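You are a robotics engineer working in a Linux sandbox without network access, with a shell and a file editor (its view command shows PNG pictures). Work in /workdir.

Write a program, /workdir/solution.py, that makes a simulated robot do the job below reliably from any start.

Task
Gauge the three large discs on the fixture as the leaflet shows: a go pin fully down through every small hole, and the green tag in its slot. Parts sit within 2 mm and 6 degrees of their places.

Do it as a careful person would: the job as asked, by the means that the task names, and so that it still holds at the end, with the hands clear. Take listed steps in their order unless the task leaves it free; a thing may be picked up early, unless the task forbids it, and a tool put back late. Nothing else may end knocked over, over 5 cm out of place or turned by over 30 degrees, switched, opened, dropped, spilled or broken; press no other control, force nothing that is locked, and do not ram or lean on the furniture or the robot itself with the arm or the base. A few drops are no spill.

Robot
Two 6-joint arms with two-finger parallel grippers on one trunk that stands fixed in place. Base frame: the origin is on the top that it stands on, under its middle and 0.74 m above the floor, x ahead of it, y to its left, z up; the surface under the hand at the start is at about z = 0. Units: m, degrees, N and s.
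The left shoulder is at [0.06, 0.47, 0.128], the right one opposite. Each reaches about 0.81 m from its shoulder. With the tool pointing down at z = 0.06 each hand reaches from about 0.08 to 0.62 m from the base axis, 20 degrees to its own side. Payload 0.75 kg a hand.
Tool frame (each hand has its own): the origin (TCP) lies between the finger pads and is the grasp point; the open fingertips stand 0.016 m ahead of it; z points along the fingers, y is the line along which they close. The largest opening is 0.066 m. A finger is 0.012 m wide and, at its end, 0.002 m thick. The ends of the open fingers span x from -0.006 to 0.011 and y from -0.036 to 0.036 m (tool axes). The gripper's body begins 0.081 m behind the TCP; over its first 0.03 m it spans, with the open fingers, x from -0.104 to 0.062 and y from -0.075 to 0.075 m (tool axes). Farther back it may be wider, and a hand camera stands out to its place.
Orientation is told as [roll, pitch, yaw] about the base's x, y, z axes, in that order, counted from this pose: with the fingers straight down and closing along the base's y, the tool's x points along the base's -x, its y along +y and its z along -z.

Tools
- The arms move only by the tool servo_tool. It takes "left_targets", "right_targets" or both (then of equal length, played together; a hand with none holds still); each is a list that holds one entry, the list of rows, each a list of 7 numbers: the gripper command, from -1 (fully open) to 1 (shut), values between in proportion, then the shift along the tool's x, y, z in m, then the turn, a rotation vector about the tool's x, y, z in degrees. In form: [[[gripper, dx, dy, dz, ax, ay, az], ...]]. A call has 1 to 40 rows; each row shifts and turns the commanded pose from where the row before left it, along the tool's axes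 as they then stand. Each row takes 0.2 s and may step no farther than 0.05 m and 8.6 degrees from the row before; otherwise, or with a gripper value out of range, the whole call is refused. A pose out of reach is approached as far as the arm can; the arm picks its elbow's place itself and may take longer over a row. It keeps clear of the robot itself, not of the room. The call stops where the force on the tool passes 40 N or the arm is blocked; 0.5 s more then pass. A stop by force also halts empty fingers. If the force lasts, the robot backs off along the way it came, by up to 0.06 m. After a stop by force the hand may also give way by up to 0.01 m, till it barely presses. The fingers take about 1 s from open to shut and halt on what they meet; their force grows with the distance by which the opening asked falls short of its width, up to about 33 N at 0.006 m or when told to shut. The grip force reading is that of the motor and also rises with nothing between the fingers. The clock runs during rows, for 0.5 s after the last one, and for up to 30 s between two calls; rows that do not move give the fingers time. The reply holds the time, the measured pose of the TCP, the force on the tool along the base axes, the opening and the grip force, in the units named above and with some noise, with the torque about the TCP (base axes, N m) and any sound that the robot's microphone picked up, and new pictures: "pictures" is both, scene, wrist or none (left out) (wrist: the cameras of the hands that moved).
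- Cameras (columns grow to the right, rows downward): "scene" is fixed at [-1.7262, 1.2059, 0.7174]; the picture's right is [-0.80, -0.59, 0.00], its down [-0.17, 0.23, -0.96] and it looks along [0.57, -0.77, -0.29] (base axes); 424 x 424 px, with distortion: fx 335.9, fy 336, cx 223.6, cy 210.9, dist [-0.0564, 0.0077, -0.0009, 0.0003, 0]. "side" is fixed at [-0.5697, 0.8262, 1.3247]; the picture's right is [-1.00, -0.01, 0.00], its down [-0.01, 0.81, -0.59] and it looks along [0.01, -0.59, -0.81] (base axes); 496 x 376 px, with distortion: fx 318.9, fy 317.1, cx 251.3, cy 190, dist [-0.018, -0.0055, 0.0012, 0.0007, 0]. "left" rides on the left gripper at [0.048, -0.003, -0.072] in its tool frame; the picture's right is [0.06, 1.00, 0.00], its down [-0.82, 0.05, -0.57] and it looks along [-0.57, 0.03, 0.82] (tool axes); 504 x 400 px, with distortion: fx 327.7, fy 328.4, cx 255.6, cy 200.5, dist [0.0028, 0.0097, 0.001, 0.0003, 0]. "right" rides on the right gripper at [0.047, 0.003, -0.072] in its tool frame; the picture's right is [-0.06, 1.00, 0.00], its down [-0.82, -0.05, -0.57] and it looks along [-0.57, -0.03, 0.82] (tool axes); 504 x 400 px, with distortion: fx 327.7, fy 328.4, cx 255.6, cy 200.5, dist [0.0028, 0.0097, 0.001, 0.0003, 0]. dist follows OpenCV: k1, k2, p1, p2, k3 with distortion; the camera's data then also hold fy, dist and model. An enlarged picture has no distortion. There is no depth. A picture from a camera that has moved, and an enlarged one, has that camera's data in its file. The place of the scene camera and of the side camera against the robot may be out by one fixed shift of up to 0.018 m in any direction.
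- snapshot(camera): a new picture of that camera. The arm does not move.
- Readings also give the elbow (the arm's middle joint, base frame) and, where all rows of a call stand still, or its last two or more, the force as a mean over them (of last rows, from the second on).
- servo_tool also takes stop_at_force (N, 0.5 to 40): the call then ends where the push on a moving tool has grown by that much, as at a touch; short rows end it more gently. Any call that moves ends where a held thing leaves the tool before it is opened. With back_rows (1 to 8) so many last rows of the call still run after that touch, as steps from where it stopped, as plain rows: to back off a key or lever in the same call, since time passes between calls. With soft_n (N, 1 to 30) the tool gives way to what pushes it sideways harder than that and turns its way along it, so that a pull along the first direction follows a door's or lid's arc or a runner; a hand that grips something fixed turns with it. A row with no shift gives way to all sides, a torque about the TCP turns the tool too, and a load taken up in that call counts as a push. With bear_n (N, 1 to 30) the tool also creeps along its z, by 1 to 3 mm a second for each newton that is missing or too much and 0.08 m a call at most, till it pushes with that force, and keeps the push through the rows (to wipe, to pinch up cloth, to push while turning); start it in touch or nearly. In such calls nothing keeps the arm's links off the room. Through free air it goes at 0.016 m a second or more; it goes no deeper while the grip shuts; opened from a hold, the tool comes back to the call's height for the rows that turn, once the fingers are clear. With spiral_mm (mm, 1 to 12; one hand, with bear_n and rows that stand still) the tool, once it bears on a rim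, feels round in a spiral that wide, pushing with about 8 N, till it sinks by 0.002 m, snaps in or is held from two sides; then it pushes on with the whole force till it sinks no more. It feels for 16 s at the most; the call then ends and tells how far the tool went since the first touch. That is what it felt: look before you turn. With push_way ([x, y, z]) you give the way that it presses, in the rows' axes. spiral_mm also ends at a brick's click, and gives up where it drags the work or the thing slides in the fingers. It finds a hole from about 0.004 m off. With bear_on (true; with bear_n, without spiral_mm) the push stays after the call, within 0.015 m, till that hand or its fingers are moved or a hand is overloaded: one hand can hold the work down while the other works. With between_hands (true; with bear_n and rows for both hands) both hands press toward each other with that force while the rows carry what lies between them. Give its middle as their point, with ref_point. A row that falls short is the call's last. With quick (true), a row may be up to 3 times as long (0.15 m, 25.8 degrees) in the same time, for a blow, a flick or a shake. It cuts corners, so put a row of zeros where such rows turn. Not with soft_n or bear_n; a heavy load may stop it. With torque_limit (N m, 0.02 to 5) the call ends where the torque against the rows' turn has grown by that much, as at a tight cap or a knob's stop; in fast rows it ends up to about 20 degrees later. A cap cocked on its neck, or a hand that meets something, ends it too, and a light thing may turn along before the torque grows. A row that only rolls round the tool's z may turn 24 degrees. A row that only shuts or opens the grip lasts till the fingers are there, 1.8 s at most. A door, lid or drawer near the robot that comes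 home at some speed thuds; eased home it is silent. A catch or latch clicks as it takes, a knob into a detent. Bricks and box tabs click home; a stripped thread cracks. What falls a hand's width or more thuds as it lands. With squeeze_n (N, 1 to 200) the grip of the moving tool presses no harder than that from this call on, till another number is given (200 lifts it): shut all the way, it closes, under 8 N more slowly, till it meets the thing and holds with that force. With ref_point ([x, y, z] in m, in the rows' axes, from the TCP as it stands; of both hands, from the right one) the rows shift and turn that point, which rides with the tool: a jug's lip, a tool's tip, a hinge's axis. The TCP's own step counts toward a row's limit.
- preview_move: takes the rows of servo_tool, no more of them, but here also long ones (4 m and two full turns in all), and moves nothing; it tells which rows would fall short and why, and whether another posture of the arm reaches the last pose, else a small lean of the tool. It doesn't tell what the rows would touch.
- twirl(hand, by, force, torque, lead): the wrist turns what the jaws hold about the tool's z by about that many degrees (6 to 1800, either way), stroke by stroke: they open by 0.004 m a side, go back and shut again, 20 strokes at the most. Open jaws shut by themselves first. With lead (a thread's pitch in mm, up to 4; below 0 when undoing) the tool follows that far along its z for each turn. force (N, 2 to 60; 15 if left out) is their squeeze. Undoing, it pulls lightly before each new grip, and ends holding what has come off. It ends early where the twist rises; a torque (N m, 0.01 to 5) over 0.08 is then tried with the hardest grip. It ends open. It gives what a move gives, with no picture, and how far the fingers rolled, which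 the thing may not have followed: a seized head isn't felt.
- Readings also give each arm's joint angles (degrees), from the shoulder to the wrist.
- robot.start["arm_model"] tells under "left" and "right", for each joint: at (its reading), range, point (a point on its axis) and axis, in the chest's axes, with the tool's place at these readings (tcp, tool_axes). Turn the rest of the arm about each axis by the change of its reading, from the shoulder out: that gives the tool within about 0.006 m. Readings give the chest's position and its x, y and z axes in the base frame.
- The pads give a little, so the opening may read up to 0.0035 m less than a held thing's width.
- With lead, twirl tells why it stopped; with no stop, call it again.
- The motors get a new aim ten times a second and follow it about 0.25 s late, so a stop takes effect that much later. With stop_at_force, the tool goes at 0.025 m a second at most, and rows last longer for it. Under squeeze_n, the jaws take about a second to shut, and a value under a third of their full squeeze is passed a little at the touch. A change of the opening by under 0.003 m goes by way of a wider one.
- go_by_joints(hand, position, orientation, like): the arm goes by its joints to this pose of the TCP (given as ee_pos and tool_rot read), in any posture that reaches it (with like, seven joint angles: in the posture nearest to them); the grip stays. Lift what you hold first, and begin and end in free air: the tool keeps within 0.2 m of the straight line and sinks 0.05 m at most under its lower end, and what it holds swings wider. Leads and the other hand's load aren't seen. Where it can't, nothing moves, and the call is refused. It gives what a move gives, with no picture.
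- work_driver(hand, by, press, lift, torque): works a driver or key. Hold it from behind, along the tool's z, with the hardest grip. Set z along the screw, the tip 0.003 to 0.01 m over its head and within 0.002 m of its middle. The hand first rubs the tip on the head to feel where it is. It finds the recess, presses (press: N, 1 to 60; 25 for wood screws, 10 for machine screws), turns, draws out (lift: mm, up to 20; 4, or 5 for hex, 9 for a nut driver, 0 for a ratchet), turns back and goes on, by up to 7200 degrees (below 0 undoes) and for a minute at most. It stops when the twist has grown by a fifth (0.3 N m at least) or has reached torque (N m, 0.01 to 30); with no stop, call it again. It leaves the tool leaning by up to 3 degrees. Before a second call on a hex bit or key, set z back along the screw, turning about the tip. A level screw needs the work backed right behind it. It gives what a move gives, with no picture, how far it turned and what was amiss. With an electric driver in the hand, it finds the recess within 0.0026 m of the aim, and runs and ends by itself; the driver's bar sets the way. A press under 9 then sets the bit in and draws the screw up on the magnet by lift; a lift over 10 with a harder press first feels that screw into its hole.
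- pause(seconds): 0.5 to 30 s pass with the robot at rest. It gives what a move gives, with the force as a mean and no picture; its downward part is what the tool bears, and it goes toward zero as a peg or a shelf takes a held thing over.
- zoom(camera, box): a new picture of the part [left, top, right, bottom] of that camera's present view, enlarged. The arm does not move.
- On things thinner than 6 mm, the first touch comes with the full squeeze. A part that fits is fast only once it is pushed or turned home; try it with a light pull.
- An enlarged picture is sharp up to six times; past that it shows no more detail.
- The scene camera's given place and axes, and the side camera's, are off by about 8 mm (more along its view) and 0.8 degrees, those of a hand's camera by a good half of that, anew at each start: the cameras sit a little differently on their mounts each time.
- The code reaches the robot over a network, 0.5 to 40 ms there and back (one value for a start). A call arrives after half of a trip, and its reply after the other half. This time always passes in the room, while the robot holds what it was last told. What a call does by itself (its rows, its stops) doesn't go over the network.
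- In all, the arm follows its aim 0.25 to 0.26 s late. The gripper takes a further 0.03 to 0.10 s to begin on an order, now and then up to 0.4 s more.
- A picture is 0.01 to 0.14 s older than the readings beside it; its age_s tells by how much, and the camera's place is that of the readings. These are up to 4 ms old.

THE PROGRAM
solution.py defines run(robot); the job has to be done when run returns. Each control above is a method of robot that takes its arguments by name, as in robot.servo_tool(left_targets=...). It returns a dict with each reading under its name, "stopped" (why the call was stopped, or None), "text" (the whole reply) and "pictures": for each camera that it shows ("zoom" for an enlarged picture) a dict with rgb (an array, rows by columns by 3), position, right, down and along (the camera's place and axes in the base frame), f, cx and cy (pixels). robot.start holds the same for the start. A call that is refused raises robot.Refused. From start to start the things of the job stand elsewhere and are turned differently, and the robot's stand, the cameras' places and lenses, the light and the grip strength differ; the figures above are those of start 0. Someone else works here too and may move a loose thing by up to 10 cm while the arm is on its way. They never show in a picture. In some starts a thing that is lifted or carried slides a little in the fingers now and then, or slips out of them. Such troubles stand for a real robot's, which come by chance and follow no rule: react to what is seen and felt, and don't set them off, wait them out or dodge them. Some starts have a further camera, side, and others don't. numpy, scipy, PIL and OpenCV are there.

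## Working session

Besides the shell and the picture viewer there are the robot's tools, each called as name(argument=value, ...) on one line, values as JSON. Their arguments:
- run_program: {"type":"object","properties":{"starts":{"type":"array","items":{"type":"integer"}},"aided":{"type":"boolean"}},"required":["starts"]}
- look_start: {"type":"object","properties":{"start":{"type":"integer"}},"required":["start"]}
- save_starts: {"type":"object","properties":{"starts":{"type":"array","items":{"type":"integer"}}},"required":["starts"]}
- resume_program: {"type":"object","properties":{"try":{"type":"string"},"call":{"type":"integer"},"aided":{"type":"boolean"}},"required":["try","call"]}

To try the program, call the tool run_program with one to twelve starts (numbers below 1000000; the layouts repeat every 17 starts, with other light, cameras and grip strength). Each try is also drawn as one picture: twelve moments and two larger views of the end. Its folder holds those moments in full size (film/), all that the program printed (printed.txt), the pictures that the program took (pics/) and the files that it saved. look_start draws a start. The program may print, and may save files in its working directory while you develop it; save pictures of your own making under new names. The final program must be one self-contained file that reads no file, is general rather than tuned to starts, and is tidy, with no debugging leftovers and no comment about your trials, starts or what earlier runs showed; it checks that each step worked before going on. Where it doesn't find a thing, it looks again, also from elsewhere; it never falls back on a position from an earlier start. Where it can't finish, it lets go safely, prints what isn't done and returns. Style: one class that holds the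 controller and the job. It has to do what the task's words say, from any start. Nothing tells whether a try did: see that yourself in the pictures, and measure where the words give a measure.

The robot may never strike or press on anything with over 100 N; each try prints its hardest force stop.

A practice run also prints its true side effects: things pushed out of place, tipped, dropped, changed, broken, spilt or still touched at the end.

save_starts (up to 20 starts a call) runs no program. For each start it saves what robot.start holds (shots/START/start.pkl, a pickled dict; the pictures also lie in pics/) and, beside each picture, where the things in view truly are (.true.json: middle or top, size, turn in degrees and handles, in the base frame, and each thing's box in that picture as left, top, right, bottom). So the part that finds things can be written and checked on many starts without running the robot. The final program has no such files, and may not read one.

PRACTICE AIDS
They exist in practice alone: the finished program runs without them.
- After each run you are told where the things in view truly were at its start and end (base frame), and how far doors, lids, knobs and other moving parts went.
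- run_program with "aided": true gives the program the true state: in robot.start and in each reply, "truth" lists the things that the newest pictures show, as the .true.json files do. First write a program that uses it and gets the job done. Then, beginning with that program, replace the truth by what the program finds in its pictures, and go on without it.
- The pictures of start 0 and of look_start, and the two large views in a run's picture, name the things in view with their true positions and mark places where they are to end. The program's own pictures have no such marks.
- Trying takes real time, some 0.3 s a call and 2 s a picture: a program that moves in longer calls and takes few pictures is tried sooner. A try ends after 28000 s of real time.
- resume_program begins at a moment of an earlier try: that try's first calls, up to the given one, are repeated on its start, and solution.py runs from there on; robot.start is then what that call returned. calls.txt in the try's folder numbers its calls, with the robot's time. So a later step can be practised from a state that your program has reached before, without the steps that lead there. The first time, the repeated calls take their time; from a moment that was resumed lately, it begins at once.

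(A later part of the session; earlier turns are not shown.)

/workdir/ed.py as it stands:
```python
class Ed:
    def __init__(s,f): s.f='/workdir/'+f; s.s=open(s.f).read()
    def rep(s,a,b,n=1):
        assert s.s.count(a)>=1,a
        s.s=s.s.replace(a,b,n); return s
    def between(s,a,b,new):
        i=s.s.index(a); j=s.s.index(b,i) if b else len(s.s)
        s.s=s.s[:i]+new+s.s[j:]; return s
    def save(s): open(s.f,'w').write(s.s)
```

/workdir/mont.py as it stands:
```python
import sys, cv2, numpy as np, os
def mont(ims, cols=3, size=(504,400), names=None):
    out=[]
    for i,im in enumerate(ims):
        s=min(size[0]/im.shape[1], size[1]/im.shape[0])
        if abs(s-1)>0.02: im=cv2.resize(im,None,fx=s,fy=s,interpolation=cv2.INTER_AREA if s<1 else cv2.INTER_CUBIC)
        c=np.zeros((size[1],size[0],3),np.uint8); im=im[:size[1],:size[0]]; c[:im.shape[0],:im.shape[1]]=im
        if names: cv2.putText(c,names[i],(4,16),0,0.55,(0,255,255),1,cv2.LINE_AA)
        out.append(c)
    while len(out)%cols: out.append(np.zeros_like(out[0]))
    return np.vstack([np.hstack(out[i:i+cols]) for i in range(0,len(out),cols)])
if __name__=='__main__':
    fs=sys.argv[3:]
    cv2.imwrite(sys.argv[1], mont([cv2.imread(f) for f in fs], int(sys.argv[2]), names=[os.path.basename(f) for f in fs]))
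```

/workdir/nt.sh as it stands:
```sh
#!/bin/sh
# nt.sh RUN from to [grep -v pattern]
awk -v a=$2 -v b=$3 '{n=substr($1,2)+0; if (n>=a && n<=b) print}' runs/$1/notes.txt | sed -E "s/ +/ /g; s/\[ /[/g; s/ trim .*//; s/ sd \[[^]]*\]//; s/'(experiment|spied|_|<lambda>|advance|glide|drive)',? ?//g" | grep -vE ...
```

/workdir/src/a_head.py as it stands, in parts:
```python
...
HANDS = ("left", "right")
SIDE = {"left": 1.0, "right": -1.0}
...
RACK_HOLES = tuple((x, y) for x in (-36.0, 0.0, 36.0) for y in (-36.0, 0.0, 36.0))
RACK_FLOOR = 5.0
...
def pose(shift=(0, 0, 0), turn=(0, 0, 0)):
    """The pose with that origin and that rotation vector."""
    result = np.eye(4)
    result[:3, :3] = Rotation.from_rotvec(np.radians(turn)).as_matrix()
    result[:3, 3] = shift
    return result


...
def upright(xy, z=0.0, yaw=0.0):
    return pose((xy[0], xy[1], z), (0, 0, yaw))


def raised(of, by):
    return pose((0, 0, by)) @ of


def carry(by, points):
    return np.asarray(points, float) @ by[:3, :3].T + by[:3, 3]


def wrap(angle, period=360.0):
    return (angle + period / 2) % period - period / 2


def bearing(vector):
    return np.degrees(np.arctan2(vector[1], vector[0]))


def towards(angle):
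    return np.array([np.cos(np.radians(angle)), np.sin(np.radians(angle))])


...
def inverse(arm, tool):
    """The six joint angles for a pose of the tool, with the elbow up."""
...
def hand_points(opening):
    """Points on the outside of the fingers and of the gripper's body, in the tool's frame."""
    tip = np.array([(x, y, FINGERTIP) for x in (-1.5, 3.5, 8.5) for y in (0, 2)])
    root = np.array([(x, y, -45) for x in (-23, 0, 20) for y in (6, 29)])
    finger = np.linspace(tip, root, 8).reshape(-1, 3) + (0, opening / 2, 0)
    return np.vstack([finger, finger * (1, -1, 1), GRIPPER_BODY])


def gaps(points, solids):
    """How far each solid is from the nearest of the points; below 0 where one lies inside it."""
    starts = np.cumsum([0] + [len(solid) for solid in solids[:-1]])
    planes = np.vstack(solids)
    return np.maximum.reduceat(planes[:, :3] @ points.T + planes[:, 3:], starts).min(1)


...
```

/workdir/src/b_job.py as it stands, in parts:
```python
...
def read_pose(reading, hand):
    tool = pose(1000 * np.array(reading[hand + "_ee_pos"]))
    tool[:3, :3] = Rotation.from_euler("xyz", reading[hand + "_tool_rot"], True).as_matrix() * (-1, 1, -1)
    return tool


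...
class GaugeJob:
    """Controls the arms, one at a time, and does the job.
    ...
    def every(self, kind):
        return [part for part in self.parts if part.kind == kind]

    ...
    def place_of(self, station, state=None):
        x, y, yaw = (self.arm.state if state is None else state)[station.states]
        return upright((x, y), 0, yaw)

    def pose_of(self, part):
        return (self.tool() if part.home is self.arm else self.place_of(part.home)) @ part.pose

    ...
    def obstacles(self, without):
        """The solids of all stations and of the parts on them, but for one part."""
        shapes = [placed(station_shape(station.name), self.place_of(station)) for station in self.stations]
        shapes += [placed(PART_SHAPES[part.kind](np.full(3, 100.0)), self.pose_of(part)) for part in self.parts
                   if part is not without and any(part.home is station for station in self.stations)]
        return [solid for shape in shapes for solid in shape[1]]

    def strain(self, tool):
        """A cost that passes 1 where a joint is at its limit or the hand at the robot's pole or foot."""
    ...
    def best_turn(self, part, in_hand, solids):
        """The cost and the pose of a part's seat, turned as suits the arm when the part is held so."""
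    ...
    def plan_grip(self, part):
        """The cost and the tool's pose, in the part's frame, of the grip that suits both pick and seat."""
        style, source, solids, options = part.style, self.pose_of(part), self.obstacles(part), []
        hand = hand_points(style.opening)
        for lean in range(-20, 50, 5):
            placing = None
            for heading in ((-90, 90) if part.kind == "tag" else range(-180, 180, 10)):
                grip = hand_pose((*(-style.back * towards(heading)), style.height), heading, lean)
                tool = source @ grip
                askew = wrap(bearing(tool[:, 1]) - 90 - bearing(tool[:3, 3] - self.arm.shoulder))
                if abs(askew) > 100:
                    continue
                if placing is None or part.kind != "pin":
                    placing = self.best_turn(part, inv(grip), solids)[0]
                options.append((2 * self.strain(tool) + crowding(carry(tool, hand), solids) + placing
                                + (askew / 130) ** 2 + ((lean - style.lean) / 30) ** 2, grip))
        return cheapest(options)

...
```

```bash
cd /workdir && cat > /tmp/st.py <<'E'
import glob,re,numpy as np,collections
for d in sorted(glob.glob('runs/01[23]*')):
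    free=[];ins=collections.defaultdict(list);cur=None
    for l in open(d+'/notes.txt'):
        if '=====' in l: cur=l.split()[3],l.split()[6]
        if ' ease ' in l:
            S=np.array([[float(x) for x in m] for m in re.findall(r'\((\S+) (\S+) (\S+) F(\S+)\)',l)])
            if S[0,2]<0: continue
            if cur[1] in('rack','stand'): free+=list(S[1:,3])
            else: ins[cur[0]].append(' '.join('%.0f:%.0f'%(z,f) for x,y,z,f in S[1:])+('' if S[-1,2]<3 else ' X(%.1f %.1f)'%tuple(S[1,:2])))
    print(d,sorted(collections.Counter(map(int,free)).items()))
    print('   ',' | '.join(ins['pin'])); print('   ',' | '.join(ins['disc']))
E
python3 /tmp/st.py
```

```text
runs/012_start38 [(4, 27), (5, 29), (6, 1)]
    20:4 13:3 6:4 1:7 | 15:5 7:3 0:4 | 19:4 12:3 5:4 1:5 | 17:4 10:4 2:3 0:6 | 17:4 10:4 2:4 1:7 | 20:3 12:5 4:4 0:8 | 15:3 9:4 2:4 1:8 | 18:7 10:5 1:5 | 14:5 7:3 1:9
    5:4 1:8 | 6:4 0:10 | 8:3 1:8 1:10
runs/012_start50 [(3, 2), (4, 36), (5, 18), (6, 1)]
    16:4 8:3 1:3 | 19:4 10:4 3:3 -0:9 | 17:3 10:4 2:3 0:10 | 18:7 8:5 0:4 | 16:4 7:4 1:7 | 16:5 9:4 1:4 | 16:4 9:4 0:5 | 16:4 8:4 0:5 | 15:4 8:5 1:14
    7:9 1:12 | 7:8 7:19 X(0.4 0.9) | 7:4 1:8 | 8:3 1:5 1:9
runs/013_start10 [(4, 17), (5, 29), (6, 7)]
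    18:5 10:5 0:6 | 18:4 11:4 2:4 0:8 | 18:4 12:5 2:3 0:4 | 16:4 7:4 1:4 | 15:4 7:4 1:7 | 16:5 7:5 1:4 | 16:5 8:6 0:8 | 18:6 9:6 1:6 | 16:5 8:4 1:10
    6:5 0:13 | 7:2 1:7 1:14 | 7:4 1:11
runs/013_start11 [(4, 21), (5, 31), (6, 1)]
    19:4 11:4 3:4 0:9 | 17:3 10:4 2:3 0:11 | 16:4 9:4 2:4 1:10 | 17:5 9:4 1:5 0:8 | 16:4 8:3 0:7 | 16:4 8:4 1:6 | 17:6 8:4 0:6 | 16:5 8:4 0:10 | 15:4 7:3 1:10
    6:5 1:11 | 6:4 1:7 | 6:3 1:8 1:13
runs/013_start12 [(3, 2), (4, 26), (5, 26), (6, 1)]
    18:3 12:3 3:4 1:11 | 18:12 X(-0.6 -0.1) | 18:9 12:9 9:14 X(-0.3 -1.1) | 18:7 16:13 X(-0.3 -0.7) | 16:3 8:3 1:4 0:10 | 19:8 8:6 1:5 | 16:4 8:4 0:9 | 15:4 7:5 0:9 | 14:4 7:4 0:9 | 18:11 X(-0.5 -0.3) | 18:11 X(-0.3 0.5) | 18:9 16:16 X(-1.0 0.2) | 15:4 10:10 7:14 X(0.4 -0.5) | 14:3 8:7 -0:5 | 15:3 13:12 X(-0.6 0.0) | 15:4 8:4 1:6 1:16 | 14:4 6:3 0:11
    7:4 0:12 | 7:4 1:11 | 6:3 1:8
runs/013_start13 [(3, 1), (4, 29), (5, 25), (6, 2)]
    17:4 10:3 2:5 0:8 | 18:10 9:4 1:6 -0:10 | 18:4 11:4 1:4 0:8 | 16:4 8:3 1:7 | 17:4 9:4 2:4 1:10 | 15:5 7:5 1:5 | 15:4 7:4 0:8 | 16:3 9:5 1:6 | 16:5 8:5 0:4
    6:4 1:9 1:14 | 9:3 1:4 1:10 1:13 | 6:3 1:5
runs/013_start14 [(3, 1), (4, 24), (5, 31), (6, 2)]
    18:4 12:5 5:4 0:10 | 18:5 10:3 2:4 0:9 | 17:4 9:4 2:3 0:10 | 17:4 9:4 2:4 0:8 | 18:4 10:5 2:4 1:9 | 17:4 10:5 2:4 0:8 | 15:4 7:4 0:8 | 15:4 7:3 1:9 | 15:4 7:5 0:9
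    5:4 0:10 | 6:4 0:9 | 6:4 1:9
runs/013_start3 [(2, 1), (4, 33), (5, 20), (6, 2)]
    18:3 10:3 2:3 -0:8 | 18:5 8:4 2:4 0:7 | 17:5 11:5 3:6 1:8 | 17:4 10:5 2:4 1:7 | 17:4 10:4 1:5 | 17:5 7:4 1:4 | 16:4 9:5 1:4 1:9 | 18:8 9:4 2:5 0:7 | 15:4 8:4 1:10 1:14
    6:4 0:10 | 7:5 1:9 | 7:4 1:7 1:9 1:11
runs/013_start7 [(3, 1), (4, 30), (5, 23)]
    20:4 13:4 6:6 1:7 | 18:6 13:9 3:4 1:10 1:11 | 18:5 11:4 3:4 1:9 | 18:4 11:3 2:3 1:9 | 17:4 11:4 2:3 1:9 | 16:4 9:4 2:5 0:9 | 17:3 9:5 1:5 | 16:4 6:4 1:3 1:6 | 16:4 9:4 1:4
    7:10 1:11 | 6:4 1:10 | 6:3 1:9 1:11
runs/013_start9 [(3, 1), (4, 26), (5, 28), (6, 2)]
    17:1 12:4 3:5 0:9 | 16:4 8:4 1:4 | 17:5 10:4 2:4 1:8 | 16:4 9:4 1:5 1:10 | 14:3 7:4 0:6 | 16:4 7:4 1:9 | 17:4 9:4 2:4 0:11 | 15:3 8:4 0:4 | 15:5 8:4 0:4
    6:4 1:9 | 6:4 0:6 | 5:3 1:8 1:13
```

```bash
cd /workdir && W=200 ./nt.sh 013_start12 335 495 "see right rack|fingers|settle True 0" | grep -vE "ease \(\S+ \S+ (-26|-13|3[0-9])" | head -70
```

```text
[335 p94] ease (-0.4 -0.2 14.2 F0) (-0.4 0.3 6.3 F3) (-0.4 0.1 0.9 F8)
[337 p94] ease (0.0 -0.0 -12.0 F3) (0.5 -0.7 0.1 F-6)
[340 p96] see left fixture 580 0.89 innov [0.3 0.1 0. 0.1 -0.1 -0. ] at [148.7 -62.7 -0.4]
[340 p96] measure disc 3 True 289 [0.94 0.94 0.68 0.67] 0.94 [-0. 0.2 0.3 -0.1 -0.1 -0.2]
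[340 p96] ===== pin 7 from rack t 428.9
[341 p96] PLAN pin cost 0.61 lean 10.0 heading 58.29 q [55. -27. 153. 1. 44. -4.] strain 0.1 gap 11.82
[354 p99] ===== pin 7 from right t 446.3
[357 p101] held pin 41 0.91 0.93 moved [-0. -0.5 0.1 -0.3 -0.9 0.1] foot [7.5 0. 41.6] w 10.6
[357 p101] see right fixture 537 0.91 innov [-0. -1.1 0.2 -0.3 0.1 -0.2] at [166.2 -62.2 -0.3]
[360 p103] held pin 38 0.84 0.77 moved [0. -0.5 0.1 -0.4 -0.8 0.1] foot [7.6 0.1 41.6] w 10.6
[360 p103] see right fixture 444 0.87 innov [-0. 0.1 -0.1 -0. 0.1 -0. ] at [166.2 -62.2 -0.3]
[362 p103] settle True 2 from [0.5 -0.8 1. ] to [0.4 -0.4 -0.3] [-0.1 0.2 0.1]
[363 p103] ease (0.4 -0.4 22.2 F2) (-0.5 -0.3 17.8 F11)
[364 p103] ease (-0.0 -0.0 -6.2 F11) (-0.7 -1.1 1.5 F-7)
[364 p103] ===== pin 7 from right t 458.6
[367 p105] held pin 48 0.98 0.96 moved [-0.1 -0.5 -0.1 -0.1 1.2 0.1] foot [8.6 -0.1 41.2] w 10.6
[367 p105] see right fixture 381 0.92 innov [0.4 -0.5 -0.4 -0.4 -0.1 -0.1] at [166.1 -62.2 -0.4]
[369 p105] settle True 1 from [-1.2 -1.8 -1. ] to [0.2 -0.4 -0.5] [-0.1 0. -0.1]
[371 p107] held pin 37 0.74 0.49 moved [-0.2 -0.4 -0. 0.1 1.4 0. ] foot [8.7 -0.1 41.3] w 10.6
[371 p107] see right fixture 340 0.91 innov [-0.1 0.1 -0.1 0. 0. -0.1] at [166.1 -62.2 -0.4]
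[372 p107] ease (0.1 -0.4 22.1 F2) (-0.3 0.5 17.8 F11)
[373 p107] ease (-0.0 0.0 -6.3 F11) (-1.0 -0.4 1.9 F-6)
[373 p107] ===== pin 7 from right t 467.7
[376 p109] held pin 53 0.96 0.76 moved [-0.3 -0.7 -0.4 -0.7 4.8 0.2] foot [10.5 0.1 40.4] w 10.6
[376 p109] see right fixture 487 0.94 innov [-0.3 -0.5 0.1 -0.1 0.2 -0.1] at [166. -62.2 -0.4]
[379 p111] held pin 29 0.59 0.63 moved [-0.4 -0.7 -0.5 -0.4 2.4 0.1] foot [9. -0.1 40.7] w 10.6
[379 p111] see right fixture 417 0.9 innov [0.4 0.1 -0. -0.2 0. 0. ] at [165.9 -62.2 -0.4]
[383 p111] settle True 4 from [-1.3 0.4 -1.2] to [-0. 0.4 1. ] [0.1 0. -0.3]
[385 p111] ease (-0.0 0.4 23.5 F2) (-1.0 0.2 18.1 F9) (-1.4 5.8 16.0 F16)
[386 p111] ease (-0.0 -0.0 -8.0 F16) (1.0 -0.9 -0.4 F-6)
[386 p111] ===== pin 7 from right t 483.6
[389 p113] held pin SLID 36 0.5 0.59 moved [4.9 -0.3 4.4 0.6 1.3 -0.1] foot [13.7 -0.3 45.7] w 10.6
[389 p113] see right fixture 353 0.89 innov [-0.2 -0.1 0.1 -0.1 -0.3 0.1] at [165.9 -62.2 -0.4]
[392 p115] held pin 29 0.47 0.47 moved [0. -0. -0. 0. -0. 0.] foot [13.7 -0.3 45.7] w 10.6
[392 p115] see right fixture 298 0.84 innov [0. -0.1 -0.3 0.1 -0.2 -0.1] at [165.9 -62.2 -0.4]
[394 p115] settle True 2 from [0.6 -1.1 -1.1] to [0.3 -0.3 0. ] [0.1 -0.1 -0.2]
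[397 p115] ease (0.3 -0.3 22.5 F2) (0.4 -0.5 15.0 F4) (0.1 0.2 10.2 F10) (-1.9 5.8 7.2 F14)
[400 p115] ease (-0.0 -0.0 -16.8 F14) (1.2 0.2 -8.1 F-6) (0.7 0.6 -1.3 F-6) (0.6 -0.4 1.7 F-6)
[400 p115] ===== pin 7 from right t 498.2
[403 p117] held pin SLID 49 0.45 0.59 moved [14.6 -6.7 -4.6 2.4 -13.4 -7.8] foot [19.1 -9.6 42.6] w 10.6
[403 p117] see right fixture 390 0.68 innov [-0.3 0.6 -0.1 0.4 0.1 -0.1] at [166. -62.2 -0.4]
[406 p119] held pin SLID 61 0.46 0.64 moved [4.4 1.1 1.2 -3.4 1.8 4.7] foot [25.3 -5. 43.7] w 10.6
[406 p119] see right fixture 321 0.76 innov [0.3 -0.4 0.5 -0.1 -0.1 0.1] at [166.1 -62.2 -0.4]
[409 p119] settle True 3 from [-6.8 -5.7 -1. ] to [-0.1 -0.8 -0.8] [-0.3 0.1 0. ]
[412 p119] ease (-0.1 -0.8 21.8 F1) (-0.2 -0.5 14.4 F3) (-0.5 0.4 7.9 F7) (-1.0 1.4 -0.4 F5)
[419 p120] see right fixture 618 0.82 innov [0. 0.2 0.4 0.1 -0.1 -0. ] at [166.1 -62.2 -0.4]
[419 p120] measure pin 7 False 12 [0.39 0.3 0.33 0.31] 0.39 [0. 0. 0. 0. 0. -60.]
[419 p120] ===== pin 8 from rack t 518.8
[419 p120] PLAN pin cost 0.77 lean 15.0 heading 47.96 q [77. -27. 154. -11. 41. 37.] strain 0.14 gap 13.81
[423 p121] settle True 1 from [-2.5 -2. 0.1] to [-0.2 1.4 1.3] [0.3 -0.1 0.1]
[432 p123] ===== pin 8 from right t 533.7
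[435 p125] held pin 44 0.9 0.84 moved [-0.1 -0.3 0. 0.1 -1.2 0. ] foot [10.3 0.2 43. ] w 10.6
[435 p125] see right fixture 394 0.77 innov [-0.6 -0.5 3.4 -0.7 -0.7 0.1] at [166. -62.2 -0.5]
[438 p127] held pin 47 0.98 1.0 moved [-0.1 -0.4 0.1 -0.2 -1.2 0.1] foot [10.4 0.3 43. ] w 10.6
[438 p127] see right fixture 468 0.84 innov [-0.1 0.2 -2.9 0.5 0.7 -0.3] at [165.7 -62.3 -0.4]
[441 p127] settle True 3 from [0.1 -1.8 3.9] to [0.1 -0.3 0.1] [0. -0.2 0.1]
[443 p127] ease (0.1 -0.3 22.6 F3) (-0.6 0.0 15.2 F3) (-1.5 1.8 12.6 F12)
[445 p127] ease (-0.0 -0.0 -11.5 F12) (0.2 -0.2 -2.6 F-6) (0.2 -0.8 0.9 F-8)
[445 p127] ===== pin 8 from right t 549.7
[448 p129] held pin 50 0.88 0.84 moved [-0.5 -0.4 0. 0.1 2.8 0. ] foot [12.4 0. 42.3] w 10.6
[448 p129] see right fixture 391 0.77 innov [-0.1 -0.1 -1.1 0. 0.4 -0.3] at [165.6 -62.3 -0.4]
[451 p131] held pin 55 0.96 0.72 moved [-0.5 -0.4 -0. -0. 3. 0. ] foot [12.5 0.1 42.2] w 10.6
[451 p131] see right fixture 381 0.74 innov [-0. -0.1 0.7 -0.1 0. -0.1] at [165.7 -62.3 -0.4]
[456 p131] settle True 5 from [-0.3 -1. 0.3] to [0.2 0.6 -0.3] [-0.1 -0.1 0.1]
[460 p131] ease (0.2 0.6 22.1 F2) (-0.7 -0.9 14.6 F4) (-0.7 1.1 8.1 F4) (-0.5 1.2 1.3 F6) (-0.4 1.3 1.2 F16)
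[467 p132] see right fixture 547 0.63 innov [0.4 -0. 2.4 -0.4 -1.2 0.4] at [165.7 -62.3 -0.5]
[467 p132] measure pin 8 True 40 [0.82 0.73 0.71 0.5 ] 0.82 [-0.1 0. 0.7 -0.4 -0.1 -20. ]
[467 p132] ===== pin 9 from rack t 574.5
[467 p132] PLAN pin cost 0.46 lean 15.0 heading 58.15 q [63. -24. 152. -2. 37. 7.] strain 0.08 gap 15.22
[471 p133] settle True 1 from [-2.6 -3.4 -0.6] to [-0.9 0.7 -0.3] [0.3 0.1 -0. ]
```

```bash
cd /workdir && python3 show.py 013_start12 3 1.1 103 107 109 111 113 115 117 119 120
```

```text
(no output)
```

View /workdir/my/a.png

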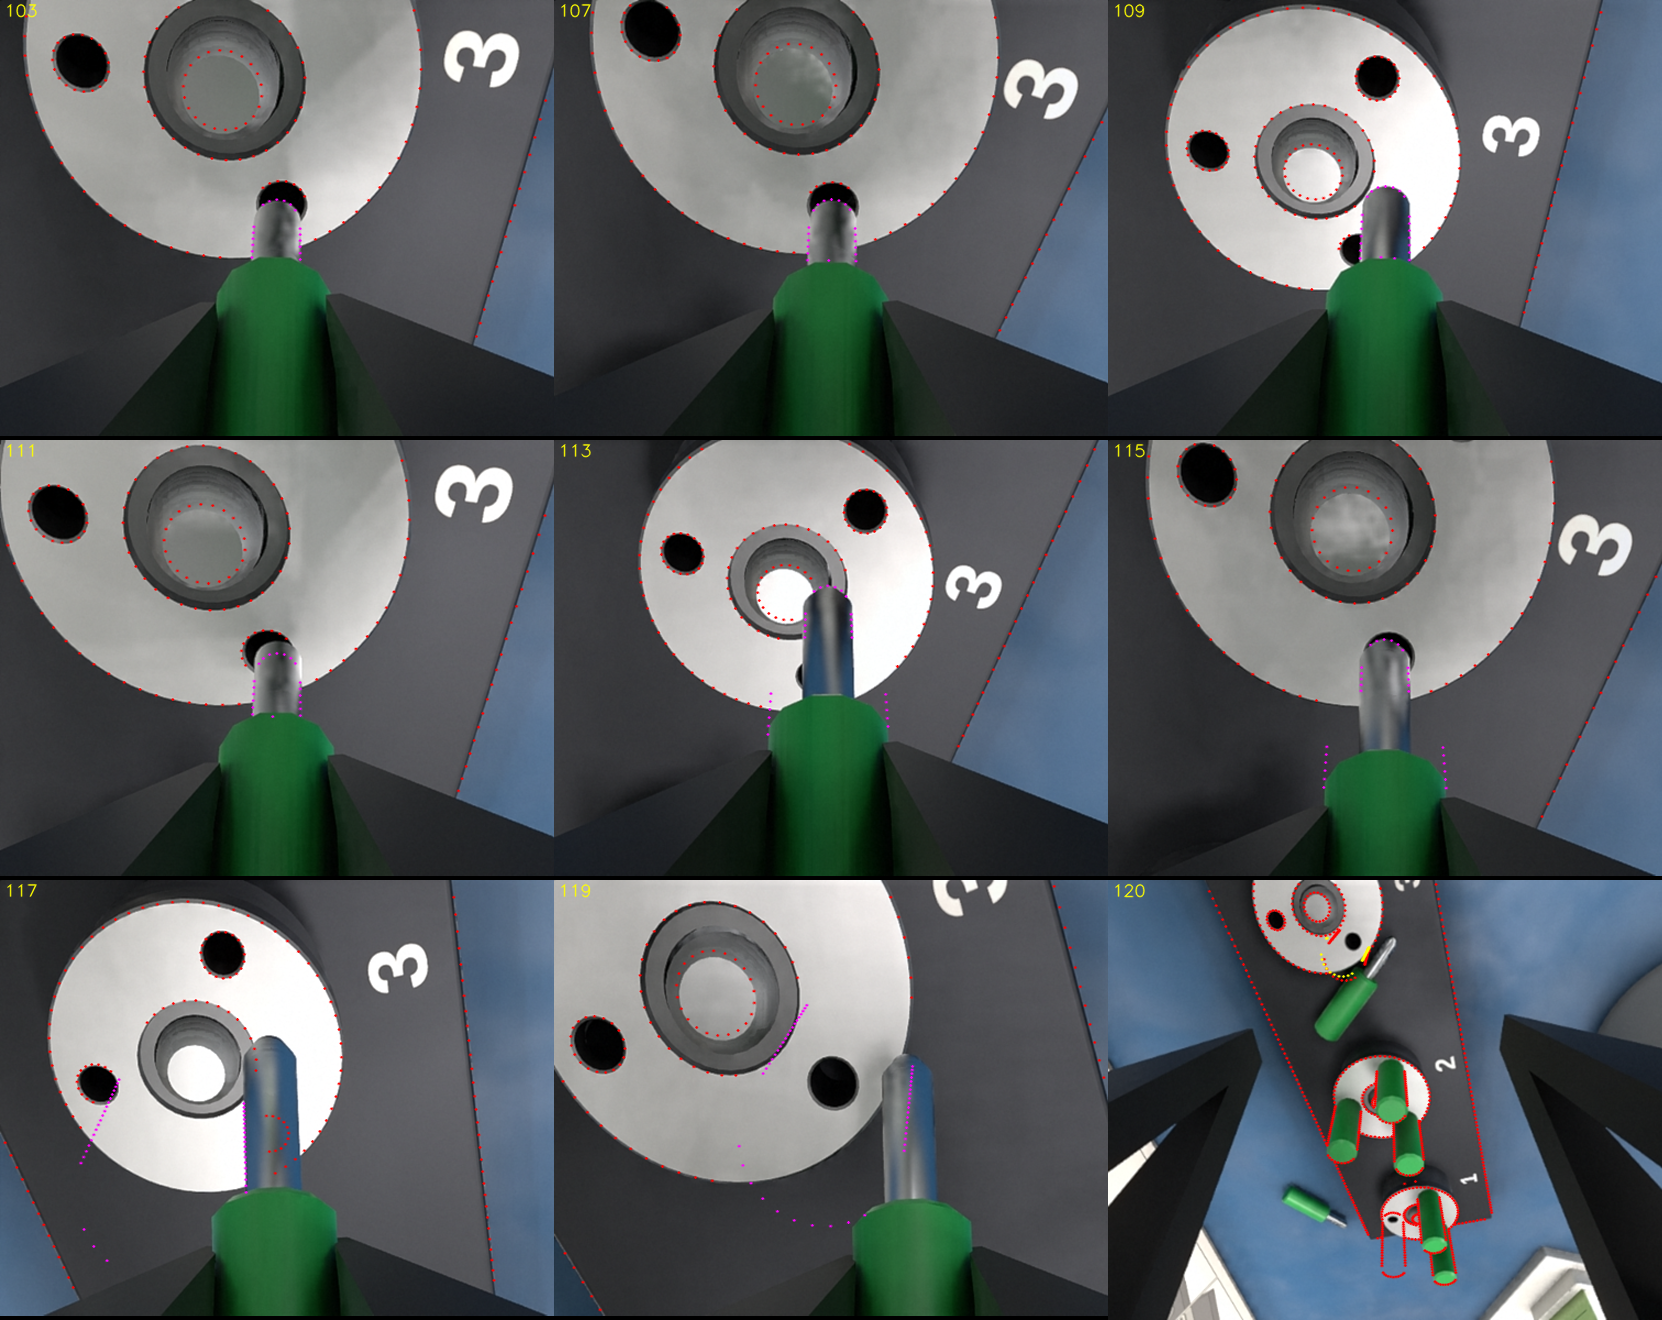

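```bash
cd /workdir && cat > /tmp/dr.py <<'E'
import glob,pickle,numpy as np
exec(open('src/a_head.py').read()); exec(open('src/b_job.py').read())
np.set_printoptions(suppress=True,linewidth=200,precision=2)
A={h:SimpleNamespace(name=h,shoulder=np.array([60,SIDE[h]*470,128.])) for h in HANDS}
for d in sorted(glob.glob('runs/01[23]*')):
    L=pickle.load(open(d+'/log.pkl','rb'))['log']; R=[];Q=[];R2=[]
    for i in range(2,len(L)-2):
        s=L[i].get('stack',[]); p=L[i-1].get('stack',[])
        if 'ease' in s and 'put' in s and 'rise' not in s and 'settle' in p and 'right_targets' in L[i]['call'][1]:
            h='right'; a=A[h]; T=[read_pose(L[k],h) for k in (i-1,i,i+1)]; C=[L[k]['aims'][h] for k in (i-1,i,i+1)]
            tip=[carry(t,(10,0,40))-carry(c,(10,0,40)) for t,c in zip(T,C)]
            rad=towards(bearing(T[0][:3,3]-a.shoulder)); M=np.array([[rad[0],rad[1],0],[-rad[1],rad[0],0],[0,0,1]])
            if L[i]['right_force'][2]<6 and L[i+1]['right_force'][2]<6:
                R.append(M@(tip[1]-tip[0])); R2.append(M@(tip[2]-tip[1])); e=[inverse(a,c)-inverse(a,t) for t,c in zip(T,C)]; Q.append(e[1]-e[0])
    print(d[5:],len(R),np.mean(R,0),np.std(R,0),'2nd',np.mean(R2,0),np.std(R2,0),'lag',np.mean(Q,0),np.std(Q,0))
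E
python3 /tmp/dr.py
```

```text
012_start38 7 [-0.09 -0.    2.54] [0.57 0.35 1.74] 2nd [0.34 0.31 0.59] [0.22 0.22 0.38] lag [-0.02  0.14  0.25  0.12 -0.42  0.04] [0.03 0.15 0.13 0.11 0.08 0.09]
012_start50 7 [0.22 0.33 1.96] [0.29 0.2  1.24] 2nd [0.29 0.31 0.23] [0.35 0.31 0.89] lag [-0.05  0.14  0.15  0.08 -0.18 -0.06] [0.04 0.08 0.1  0.12 0.09 0.2 ]
013_start10 8 [0.09 0.12 2.01] [0.45 0.35 1.19] 2nd [0.49 0.15 0.17] [0.26 0.53 0.84] lag [-0.04  0.14  0.16  0.12 -0.26 -0.01] [0.06 0.13 0.12 0.15 0.14 0.25]
013_start11 8 [0.04 0.14 1.79] [0.52 0.26 0.73] 2nd [ 0.39  0.16 -0.08] [0.17 0.33 0.45] lag [-0.06  0.16  0.1   0.1  -0.18  0.02] [0.06 0.09 0.14 0.08 0.13 0.08]
013_start12 5 [-0.69  0.2   1.36] [0.32 0.07 1.12] 2nd [0.58 0.2  0.49] [0.55 0.41 0.92] lag [-0.08  0.11  0.1   0.15 -0.35  0.07] [0.06 0.09 0.11 0.13 0.1  0.13]
013_start13 7 [-0.21  0.31  1.07] [0.26 0.25 0.85] 2nd [0.32 0.18 0.25] [0.19 0.29 0.42] lag [-0.08  0.05  0.18  0.15 -0.36 -0.1 ] [0.04 0.09 0.04 0.07 0.11 0.16]
013_start14 8 [-0.3   0.05  1.94] [0.46 0.14 1.15] 2nd [0.49 0.32 0.27] [0.3  0.29 0.62] lag [-0.03  0.16  0.13  0.14 -0.32 -0.03] [0.03 0.11 0.11 0.14 0.11 0.24]
013_start3 8 [0.32 0.2  2.65] [0.39 0.41 1.7 ] 2nd [0.63 0.34 0.34] [0.17 0.39 1.04] lag [-0.08  0.16  0.25  0.22 -0.31 -0.18] [0.06 0.16 0.14 0.11 0.14 0.13]
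013_start7 7 [ 0.32 -0.    2.36] [0.39 0.3  1.29] 2nd [0.41 0.35 0.87] [0.26 0.38 1.12] lag [-0.04  0.15  0.19  0.14 -0.24 -0.05] [0.03 0.16 0.15 0.12 0.13 0.14]
013_start9 7 [0.17 0.26 1.55] [0.29 0.27 1.29] 2nd [0.66 0.55 0.69] [0.21 0.3  1.12] lag [-0.04  0.11  0.13  0.08 -0.19  0.02] [0.04 0.13 0.18 0.14 0.18 0.24]
```

```bash
cd /workdir && cat > pl.py <<'E'
"""plans of all layouts, offline"""
import pickle,sys,time,numpy as np
from multiprocessing import Pool
exec(open('src/a_head.py').read()); exec(open('src/b_job.py').read())
np.set_printoptions(suppress=True,linewidth=200,precision=2)
LAY=pickle.load(open('my/layouts.pkl','rb')); S=pickle.load(open('shots/5/start.pkl','rb'))
def make(n):
    J=GaugeJob(SimpleNamespace(start=S))
    for a in J.arms:
        for st in J.stations: a.state[st.states]=LAY[n][st.name]
        p=S['pictures'][a.name]; t=pose(1000*np.array(p['position'])); t[:3,:3]=np.c_[p['right'],p['down'],p['along']]; a.mount=inv(read_pose(S,a.name))@t
    rack=J.place_of(J.rack)
    holes=sorted(RACK_HOLES,key=lambda xy:norm(carry(rack,(*xy,0))-J.arms[1].shoulder))
    for pin,xy in zip(J.every('pin'),holes): pin.pose=upright(xy,RACK_FLOOR)
    return J
def one(n):
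    J=make(n); out=[]
    for p in J.parts:
        J.arm=p.arm
        if p.kind in sys.argv[1]:
            c,g=J.plan_grip(p); t=J.pose_of(p)@g; so=J.obstacles(p); seat=J.best_turn(p,inv(g),so)[1]; u=J.place_of(J.fixture)@seat@g
            out.append('%.1f L%d a%d s%.1f/%.1f g%.0f/%.0f'%(c,round(np.degrees(np.arctan2(-g[2,0],-g[2,2]))),wrap(bearing(t[:,1])-90-bearing(t[:3,3]-J.arm.shoulder)),J.strain(t),J.strain(raised(u,60)),gaps(carry(t,hand_points(p.style.opening)),so).min(),gaps(carry(u,hand_points(p.style.release)),so).min()))
        p.home,p.pose=J.fixture,p.seat
    return '%2d '%n+' | '.join(out[:int(sys.argv[2])])
if __name__=='__main__':
    print('\n'.join(Pool(4).map(one,sorted(LAY)[:17] if isinstance(LAY,dict) else range(17))))
E
nproc; python3 -c "
import pickle; L=pickle.load(open('my/layouts.pkl','rb')); print(type(L), L[12])"; time python3 pl.py pin 4; python3 pl.py tag 1
```

```text
2
<class 'dict'> {'gauge fixture': (158.0, -60.0, 0.0), 'pin rack': (128.0, -314.0, 8.0)}multiprocessing.pool.RemoteTraceback: 
"""
Traceback (most recent call last):
  File "/workdir/pl.py", line 17, in one
    J=make(n); out=[]
  File "/workdir/pl.py", line 10, in make
    for st in J.stations: a.state[st.states]=LAY[n][st.name]
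                                             ~~~~~~^^^^^^^^^
KeyError: 'fixture'
"""

The above exception was the direct cause of the following exception:

Traceback (most recent call last):
  File "/workdir/pl.py", line 26, in <module>
    print('\n'.join(Pool(4).map(one,sorted(LAY)[:17] if isinstance(LAY,dict) else range(17))))
                    ~~~~~~~~~~~^^^^^^^^^^^^^^^^^^^^^^^^^^^^^^^^^^^^^^^^^^^^^^^^^^^^^^^^^^^^^
KeyError: 'fixture'

real	0m0.691s
user	0m0.730s
sys	0m0.112s
multiprocessing.pool.RemoteTraceback: 
"""
Traceback (most recent call last):
  File "/workdir/pl.py", line 17, in one
    J=make(n); out=[]
  File "/workdir/pl.py", line 10, in make
    for st in J.stations: a.state[st.states]=LAY[n][st.name]
                                             ~~~~~~^^^^^^^^^
KeyError: 'fixture'
"""

The above exception was the direct cause of the following exception:

Traceback (most recent call last):
  File "/workdir/pl.py", line 26, in <module>
    print('\n'.join(Pool(4).map(one,sorted(LAY)[:17] if isinstance(LAY,dict) else range(17))))
                    ~~~~~~~~~~~^^^^^^^^^^^^^^^^^^^^^^^^^^^^^^^^^^^^^^^^^^^^^^^^^^^^^^^^^^^^^
KeyError: 'fixture'
```

```bash
cd /workdir && python3 - <<'E'
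import pickle,glob,re,numpy as np
from types import SimpleNamespace
L=pickle.load(open('my/layouts.pkl','rb')); out={n:{} for n in range(17)}
for d in sorted(glob.glob('runs/01[0-3]*')):
    n=int(d.split('start')[1])%17
    for l in open(d+'/notes.txt'):
        m=re.search(r'see \w+ (\w+) .* at \[([^\]]*)\]',l)
        if m: out[n][m.group(1)]=tuple(map(float,m.group(2).split()))
for n in range(17):
    print(n,L.get(n),out[n])
pickle.dump(out,open('/tmp/seen.pkl','wb'))
E
```

```text
0 {'gauge fixture': (208.0, -60.0, 0.0), 'disc stand': (168.0, 253.0, -12.0), 'pin rack': (227.0, -348.0, -34.0), 'leaflet': (463.0, -185.0, -2.0)} {}
1 {'gauge fixture': (258.0, -10.0, 0.0), 'disc stand': (262.0, 278.0, 14.0), 'pin rack': (295.0, -276.0, 22.0), 'leaflet': (513.0, -1.0, -5.0)} {}
2 {'gauge fixture': (308.0, -10.0, 0.0), 'disc stand': (292.0, 305.0, 10.0), 'pin rack': (206.0, -269.0, -8.0), 'leaflet': (564.0, 83.0, -2.0)} {}
3 {'gauge fixture': (258.0, -10.0, 0.0), 'disc stand': (216.0, 274.0, 6.0), 'pin rack': (326.0, -316.0, -9.0), 'leaflet': (489.0, 81.0, 10.0)} {'fixture': (259.8, -9.4, 0.0), 'rack': (332.9, -323.5, 80.0), 'stand': (215.9, 274.9, 5.5)}
4 {'gauge fixture': (308.0, 40.0, 0.0), 'disc stand': (213.0, 301.0, -4.0), 'pin rack': (183.0, -244.0, -35.0), 'leaflet': (495.0, 110.0, -7.0)} {'rack': (181.8, -244.4, 56.4), 'fixture': (318.6, 46.0, 0.8), 'stand': (219.2, 305.2, -3.7)}
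5 {'gauge fixture': (308.0, -10.0, 0.0), 'disc stand': (249.0, 292.0, 7.0), 'pin rack': (332.0, -298.0, -9.0), 'leaflet': (566.0, 0.0, -9.0)} {}
6 {'gauge fixture': (158.0, -10.0, 0.0), 'disc stand': (57.0, 279.0, 18.0), 'pin rack': (120.0, -280.0, -11.0), 'leaflet': (347.0, 72.0, -2.0)} {'rack': (114.61, -277.43, 79.4), 'fixture': (172.88, -10.41, 0.55), 'stand': (71.75, 279.05, 17.98)}
7 {'gauge fixture': (258.0, 40.0, 0.0), 'disc stand': (307.0, 364.0, -24.0), 'pin rack': (262.0, -229.0, -13.0), 'leaflet': (531.0, 92.0, -4.0)} {'fixture': (260.0, 44.1, 0.8), 'rack': (264.0, -227.1, 75.2), 'stand': (304.8, 368.9, -23.9)}
8 {'gauge fixture': (308.0, 40.0, 0.0), 'disc stand': (321.0, 357.0, 17.0), 'pin rack': (240.0, -276.0, -29.0), 'leaflet': (607.0, -6.0, -7.0)} {}
9 {'gauge fixture': (258.0, -10.0, 0.0), 'disc stand': (277.0, 308.0, -14.0), 'pin rack': (243.0, -323.0, 22.0), 'leaflet': (489.0, 99.0, -3.0)} {'fixture': (257.2, -9.8, 0.4), 'rack': (241.3, -316.5, -66.3), 'stand': (274.6, 307.3, -13.8)}
10 {'gauge fixture': (158.0, 40.0, 0.0), 'disc stand': (203.0, 325.0, 15.0), 'pin rack': (91.0, -257.0, -16.0), 'leaflet': (447.0, -54.0, 10.0)} {'fixture': (159.3, 41.8, 1.2), 'rack': (95.2, -256.8, -16.3), 'stand': (197.8, 327.7, 15.3)}
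11 {'gauge fixture': (158.0, -10.0, 0.0), 'disc stand': (178.0, 322.0, -2.0), 'pin rack': (62.0, -271.0, -1.0), 'leaflet': (404.0, 73.0, -1.0)} {'fixture': (154.3, -8.6, 0.3), 'rack': (76.3, -266.4, -1.9), 'stand': (172.7, 323.1, -1.8)}
12 {'gauge fixture': (158.0, -60.0, 0.0), 'pin rack': (128.0, -314.0, 8.0)} {'fixture': (141.1, -64.8, -1.3), 'rack': (134.1, -314.4, -82.2), 'stand': (54.8, 251.1, -33.6)}
13 {} {'fixture': (267.1, -56.7, 0.7), 'rack': (270.2, -352.2, -3.8), 'stand': (192.4, 253.1, 6.9)}
14 {'gauge fixture': (158.0, 40.0, 0.0), 'disc stand': (222.0, 360.0, -9.0), 'pin rack': (261.0, -251.0, -5.0), 'leaflet': (437.0, 62.0, 2.0)} {'fixture': (159.1, 41.6, 0.4), 'rack': (257.0, -249.6, 175.8), 'stand': (220.8, 361.3, -8.6)}
15 {'gauge fixture': (258.0, -10.0, 0.0), 'disc stand': (189.0, 307.0, 4.0), 'pin rack': (152.0, -237.0, -2.0), 'leaflet': (461.0, -48.0, 10.0)} {}
16 {'gauge fixture': (108.0, -10.0, 0.0), 'disc stand': (59.0, 285.0, 23.0), 'pin rack': (89.0, -273.0, -26.0), 'leaflet': (396.0, -18.0, -9.0)} {'rack': (83.6, -270.2, 66.2), 'fixture': (95.1, -14.0, -1.6), 'stand': (56.0, 282.9, 21.4)}
```

```bash
cd /workdir && python3 - <<'E'
import pickle
L=pickle.load(open('my/layouts.pkl','rb'))
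L[12]['disc stand']=(62,252,-33); L[13]={'gauge fixture':(258,-60,0),'pin rack':(268,-352,-4),'disc stand':(190,253,7)}
pickle.dump({n:{k.split()[-1]:v for k,v in L[n].items()} for n in range(17)},open('my/lay.pkl','wb'))
E
sed -i 's#my/layouts.pkl#my/lay.pkl#; s/Pool(4)/Pool(2)/' pl.py; export OMP_NUM_THREADS=1 OPENBLAS_NUM_THREADS=1; time python3 pl.py pin 4; python3 pl.py tag 1 | paste - - -
```

```text
 0 1.1 L10 a2 s0.3/0.0 g6/6 | 1.1 L10 a-6 s0.2/0.0 g6/6 | 0.7 L15 a3 s0.2/0.0 g15/8 | 0.7 L15 a-29 s0.1/0.0 g9/5
 1 0.4 L30 a47 s0.0/0.0 g10/7 | 0.6 L30 a40 s0.1/0.0 g10/5 | 0.3 L25 a-36 s0.0/0.0 g15/8 | 0.3 L25 a39 s0.0/0.0 g13/8
 2 0.9 L30 a-66 s0.2/0.1 g7/7 | 1.0 L30 a-57 s0.1/0.1 g7/4 | 0.5 L25 a-39 s0.1/0.0 g8/8 | 0.4 L20 a39 s0.1/0.0 g15/5
 3 0.5 L30 a42 s0.1/0.0 g7/7 | 0.7 L30 a-43 s0.0/0.0 g7/5 | 0.4 L20 a16 s0.1/0.0 g11/8 | 0.3 L25 a-38 s0.0/0.0 g15/8
 4 1.0 L40 a62 s0.1/0.1 g12/7 | 1.3 L40 a63 s0.1/0.1 g9/5 | 0.7 L35 a-56 s0.1/0.0 g15/8 | 0.4 L25 a41 s0.1/0.0 g13/6
 5 0.5 L30 a39 s0.1/0.1 g7/7 | 0.7 L35 a-46 s0.0/0.0 g8/5 | 0.4 L25 a33 s0.0/0.0 g7/8 | 0.4 L20 a8 s0.1/0.0 g11/5
 6 1.7 L15 a-4 s0.5/0.1 g4/5 | 1.6 L15 a-2 s0.5/0.1 g7/5 | 1.0 L10 a0 s0.2/0.1 g16/6 | 0.7 L15 a-13 s0.2/0.0 g7/6
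 7 0.7 L35 a-46 s0.1/0.1 g8/6 | 0.9 L35 a-40 s0.1/0.1 g8/5 | 0.4 L30 a-39 s0.0/0.0 g10/8 | 0.3 L25 a36 s0.0/0.0 g15/8
 8 0.9 L40 a-63 s0.1/0.1 g9/7 | 1.3 L40 a-54 s0.1/0.1 g9/5 | 0.7 L35 a54 s0.1/0.0 g15/8 | 0.4 L25 a-44 s0.0/0.0 g13/6
 9 1.0 L30 a80 s0.2/0.0 g7/7 | 1.1 L25 a50 s0.2/0.1 g7/5 | 0.5 L20 a-38 s0.1/0.0 g15/8 | 0.5 L20 a42 s0.1/0.0 g11/7
10 1.4 L35 a93 s0.3/0.0 g8/7 | 1.5 L30 a-99 s0.2/0.0 g7/5 | 1.0 L30 a-90 s0.1/0.0 g8/8 | 0.5 L20 a41 s0.1/0.0 g11/7
11 1.8 L15 a0 s0.5/0.1 g4/5 | 1.4 L15 a1 s0.4/0.1 g15/5 | 1.1 L10 a-2 s0.3/0.1 g16/6 | 0.8 L15 a49 s0.1/0.0 g7/6
12 4.9 L-15 a5 s0.6/0.4 g3/7 | 2.2 L0 a0 s0.4/0.1 g4/4 | 1.5 L5 a0 s0.3/0.0 g5/6 | 1.0 L5 a8 s0.2/0.0 g10/6
13 0.7 L15 a9 s0.2/0.0 g9/5 | 0.8 L15 a0 s0.1/0.0 g9/5 | 0.5 L20 a24 s0.1/0.0 g11/8 | 0.4 L15 a-15 s0.1/0.0 g15/5
14 0.6 L30 a-54 s0.0/0.1 g7/7 | 0.7 L30 a42 s0.0/0.0 g7/5 | 0.4 L25 a-38 s0.0/0.0 g7/8 | 0.3 L25 a37 s0.0/0.0 g15/8
15 0.7 L25 a-56 s0.1/0.0 g7/6 | 0.9 L25 a-47 s0.1/0.1 g7/5 | 0.4 L20 a40 s0.1/0.0 g15/8 | 0.4 L20 a-38 s0.1/0.0 g11/7
16 1.8 L10 a1 s0.4/0.4 g6/6 | 1.4 L10 a-1 s0.3/0.2 g6/6 | 1.1 L10 a-2 s0.2/0.2 g15/6 | 1.3 L35 a83 s0.1/0.1 g8/8
 0 0.6 L30 a-41 s0.0/0.2 g19/8	 1 0.3 L25 a-36 s0.0/0.1 g19/9	 2 0.5 L30 a-46 s0.0/0.1 g19/8
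 3 0.3 L25 a-36 s0.0/0.1 g19/9	 4 0.3 L20 a-48 s0.0/0.0 g19/11	 5 0.5 L30 a-42 s0.0/0.1 g19/8
 6 0.4 L15 a6 s0.1/0.1 g20/12	 7 0.5 L20 a-86 s0.0/0.0 g19/11	 8 0.3 L20 a-50 s0.0/0.0 g19/11
 9 0.4 L25 a-66 s0.0/0.1 g19/9	10 0.2 L15 a-34 s0.0/0.0 g20/12	11 0.3 L20 a-44 s0.0/0.0 g19/11
12 0.5 L30 a-38 s0.1/0.1 g19/8	13 0.8 L35 a-29 s0.1/0.2 g19/6	14 0.3 L20 a-63 s0.0/0.0 g19/11
15 0.4 L25 a-38 s0.1/0.1 g19/9	16 0.4 L15 a9 s0.1/0.1 g20/12	
real	1m34.943s
user	2m7.181s
sys	0m53.175s
```

```bash
cd /workdir && cp src/b_job.py src/b_job_v3.py && cp src/a_head.py src/a_head_v3.py && python3 - <<'E'
from ed import Ed
Ed('src/b_job.py').rep("if abs(askew) > 100:","if abs(askew) > 160:").rep("for lean in range(-20, 50, 5):","for lean in range(10 if part.kind == 'pin' else -20, 50, 5):").rep("(askew / 130) ** 2 + ((lean","abs(askew) / 300 + ((lean").save()
E
sed -i 's/sorted(LAY)\[:17\] if isinstance(LAY,dict) else range(17)/list(map(int,sys.argv[3:])) or range(17)/' pl.py; export OMP_NUM_THREADS=1 OPENBLAS_NUM_THREADS=1; time python3 pl.py pin 6 0 6 11 12 13 16
```

```text
 0 1.1 L10 a2 s0.3/0.0 g6/6 | 1.1 L10 a-6 s0.2/0.0 g6/6 | 0.7 L25 a104 s0.1/0.0 g7/8 | 0.7 L10 a0 s0.1/0.0 g6/6 | 0.8 L15 a-20 s0.1/0.0 g9/5 | 0.5 L15 a-1 s0.1/0.0 g15/8
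 6 1.6 L30 a-115 s0.3/0.0 g2/8 | 1.4 L20 a-132 s0.2/0.0 g6/5 | 1.0 L10 a0 s0.2/0.1 g16/6 | 0.7 L25 a-84 s0.1/0.0 g7/8 | 0.8 L15 a-3 s0.2/0.0 g7/5 | 0.7 L15 a-3 s0.1/0.1 g15/8
11 1.8 L15 a0 s0.5/0.1 g4/5 | 1.3 L25 a-128 s0.2/0.0 g4/5 | 1.1 L10 a-2 s0.3/0.1 g16/6 | 0.7 L25 a-90 s0.1/0.0 g6/8 | 0.7 L15 a0 s0.1/0.0 g15/5 | 0.7 L15 a0 s0.1/0.1 g15/8
12 5.9 L45 a-135 s2.0/0.0 g1/8 | 2.6 L35 a130 s0.8/0.0 g6/5 | 1.6 L10 a0 s0.5/0.0 g6/6 | 1.0 L25 a-121 s0.2/0.0 g10/8 | 1.1 L10 a1 s0.2/0.0 g6/6 | 0.7 L25 a-103 s0.1/0.0 g15/8
13 0.8 L15 a0 s0.2/0.0 g7/5 | 0.8 L15 a0 s0.1/0.0 g9/5 | 0.5 L20 a24 s0.1/0.0 g11/8 | 0.4 L15 a-5 s0.1/0.0 g14/5 | 0.7 L15 a6 s0.1/0.0 g9/5 | 0.4 L20 a37 s0.0/0.0 g15/8
16 1.6 L25 a131 s0.3/0.0 g4/8 | 1.3 L20 a128 s0.2/0.0 g7/5 | 1.2 L10 a-2 s0.2/0.2 g15/6 | 1.2 L35 a83 s0.1/0.1 g8/8 | 1.1 L25 a-97 s0.0/0.0 g7/6 | 1.3 L30 a-77 s0.0/0.1 g13/3
real	0m27.303s
user	0m34.806s
sys	0m14.562s
```

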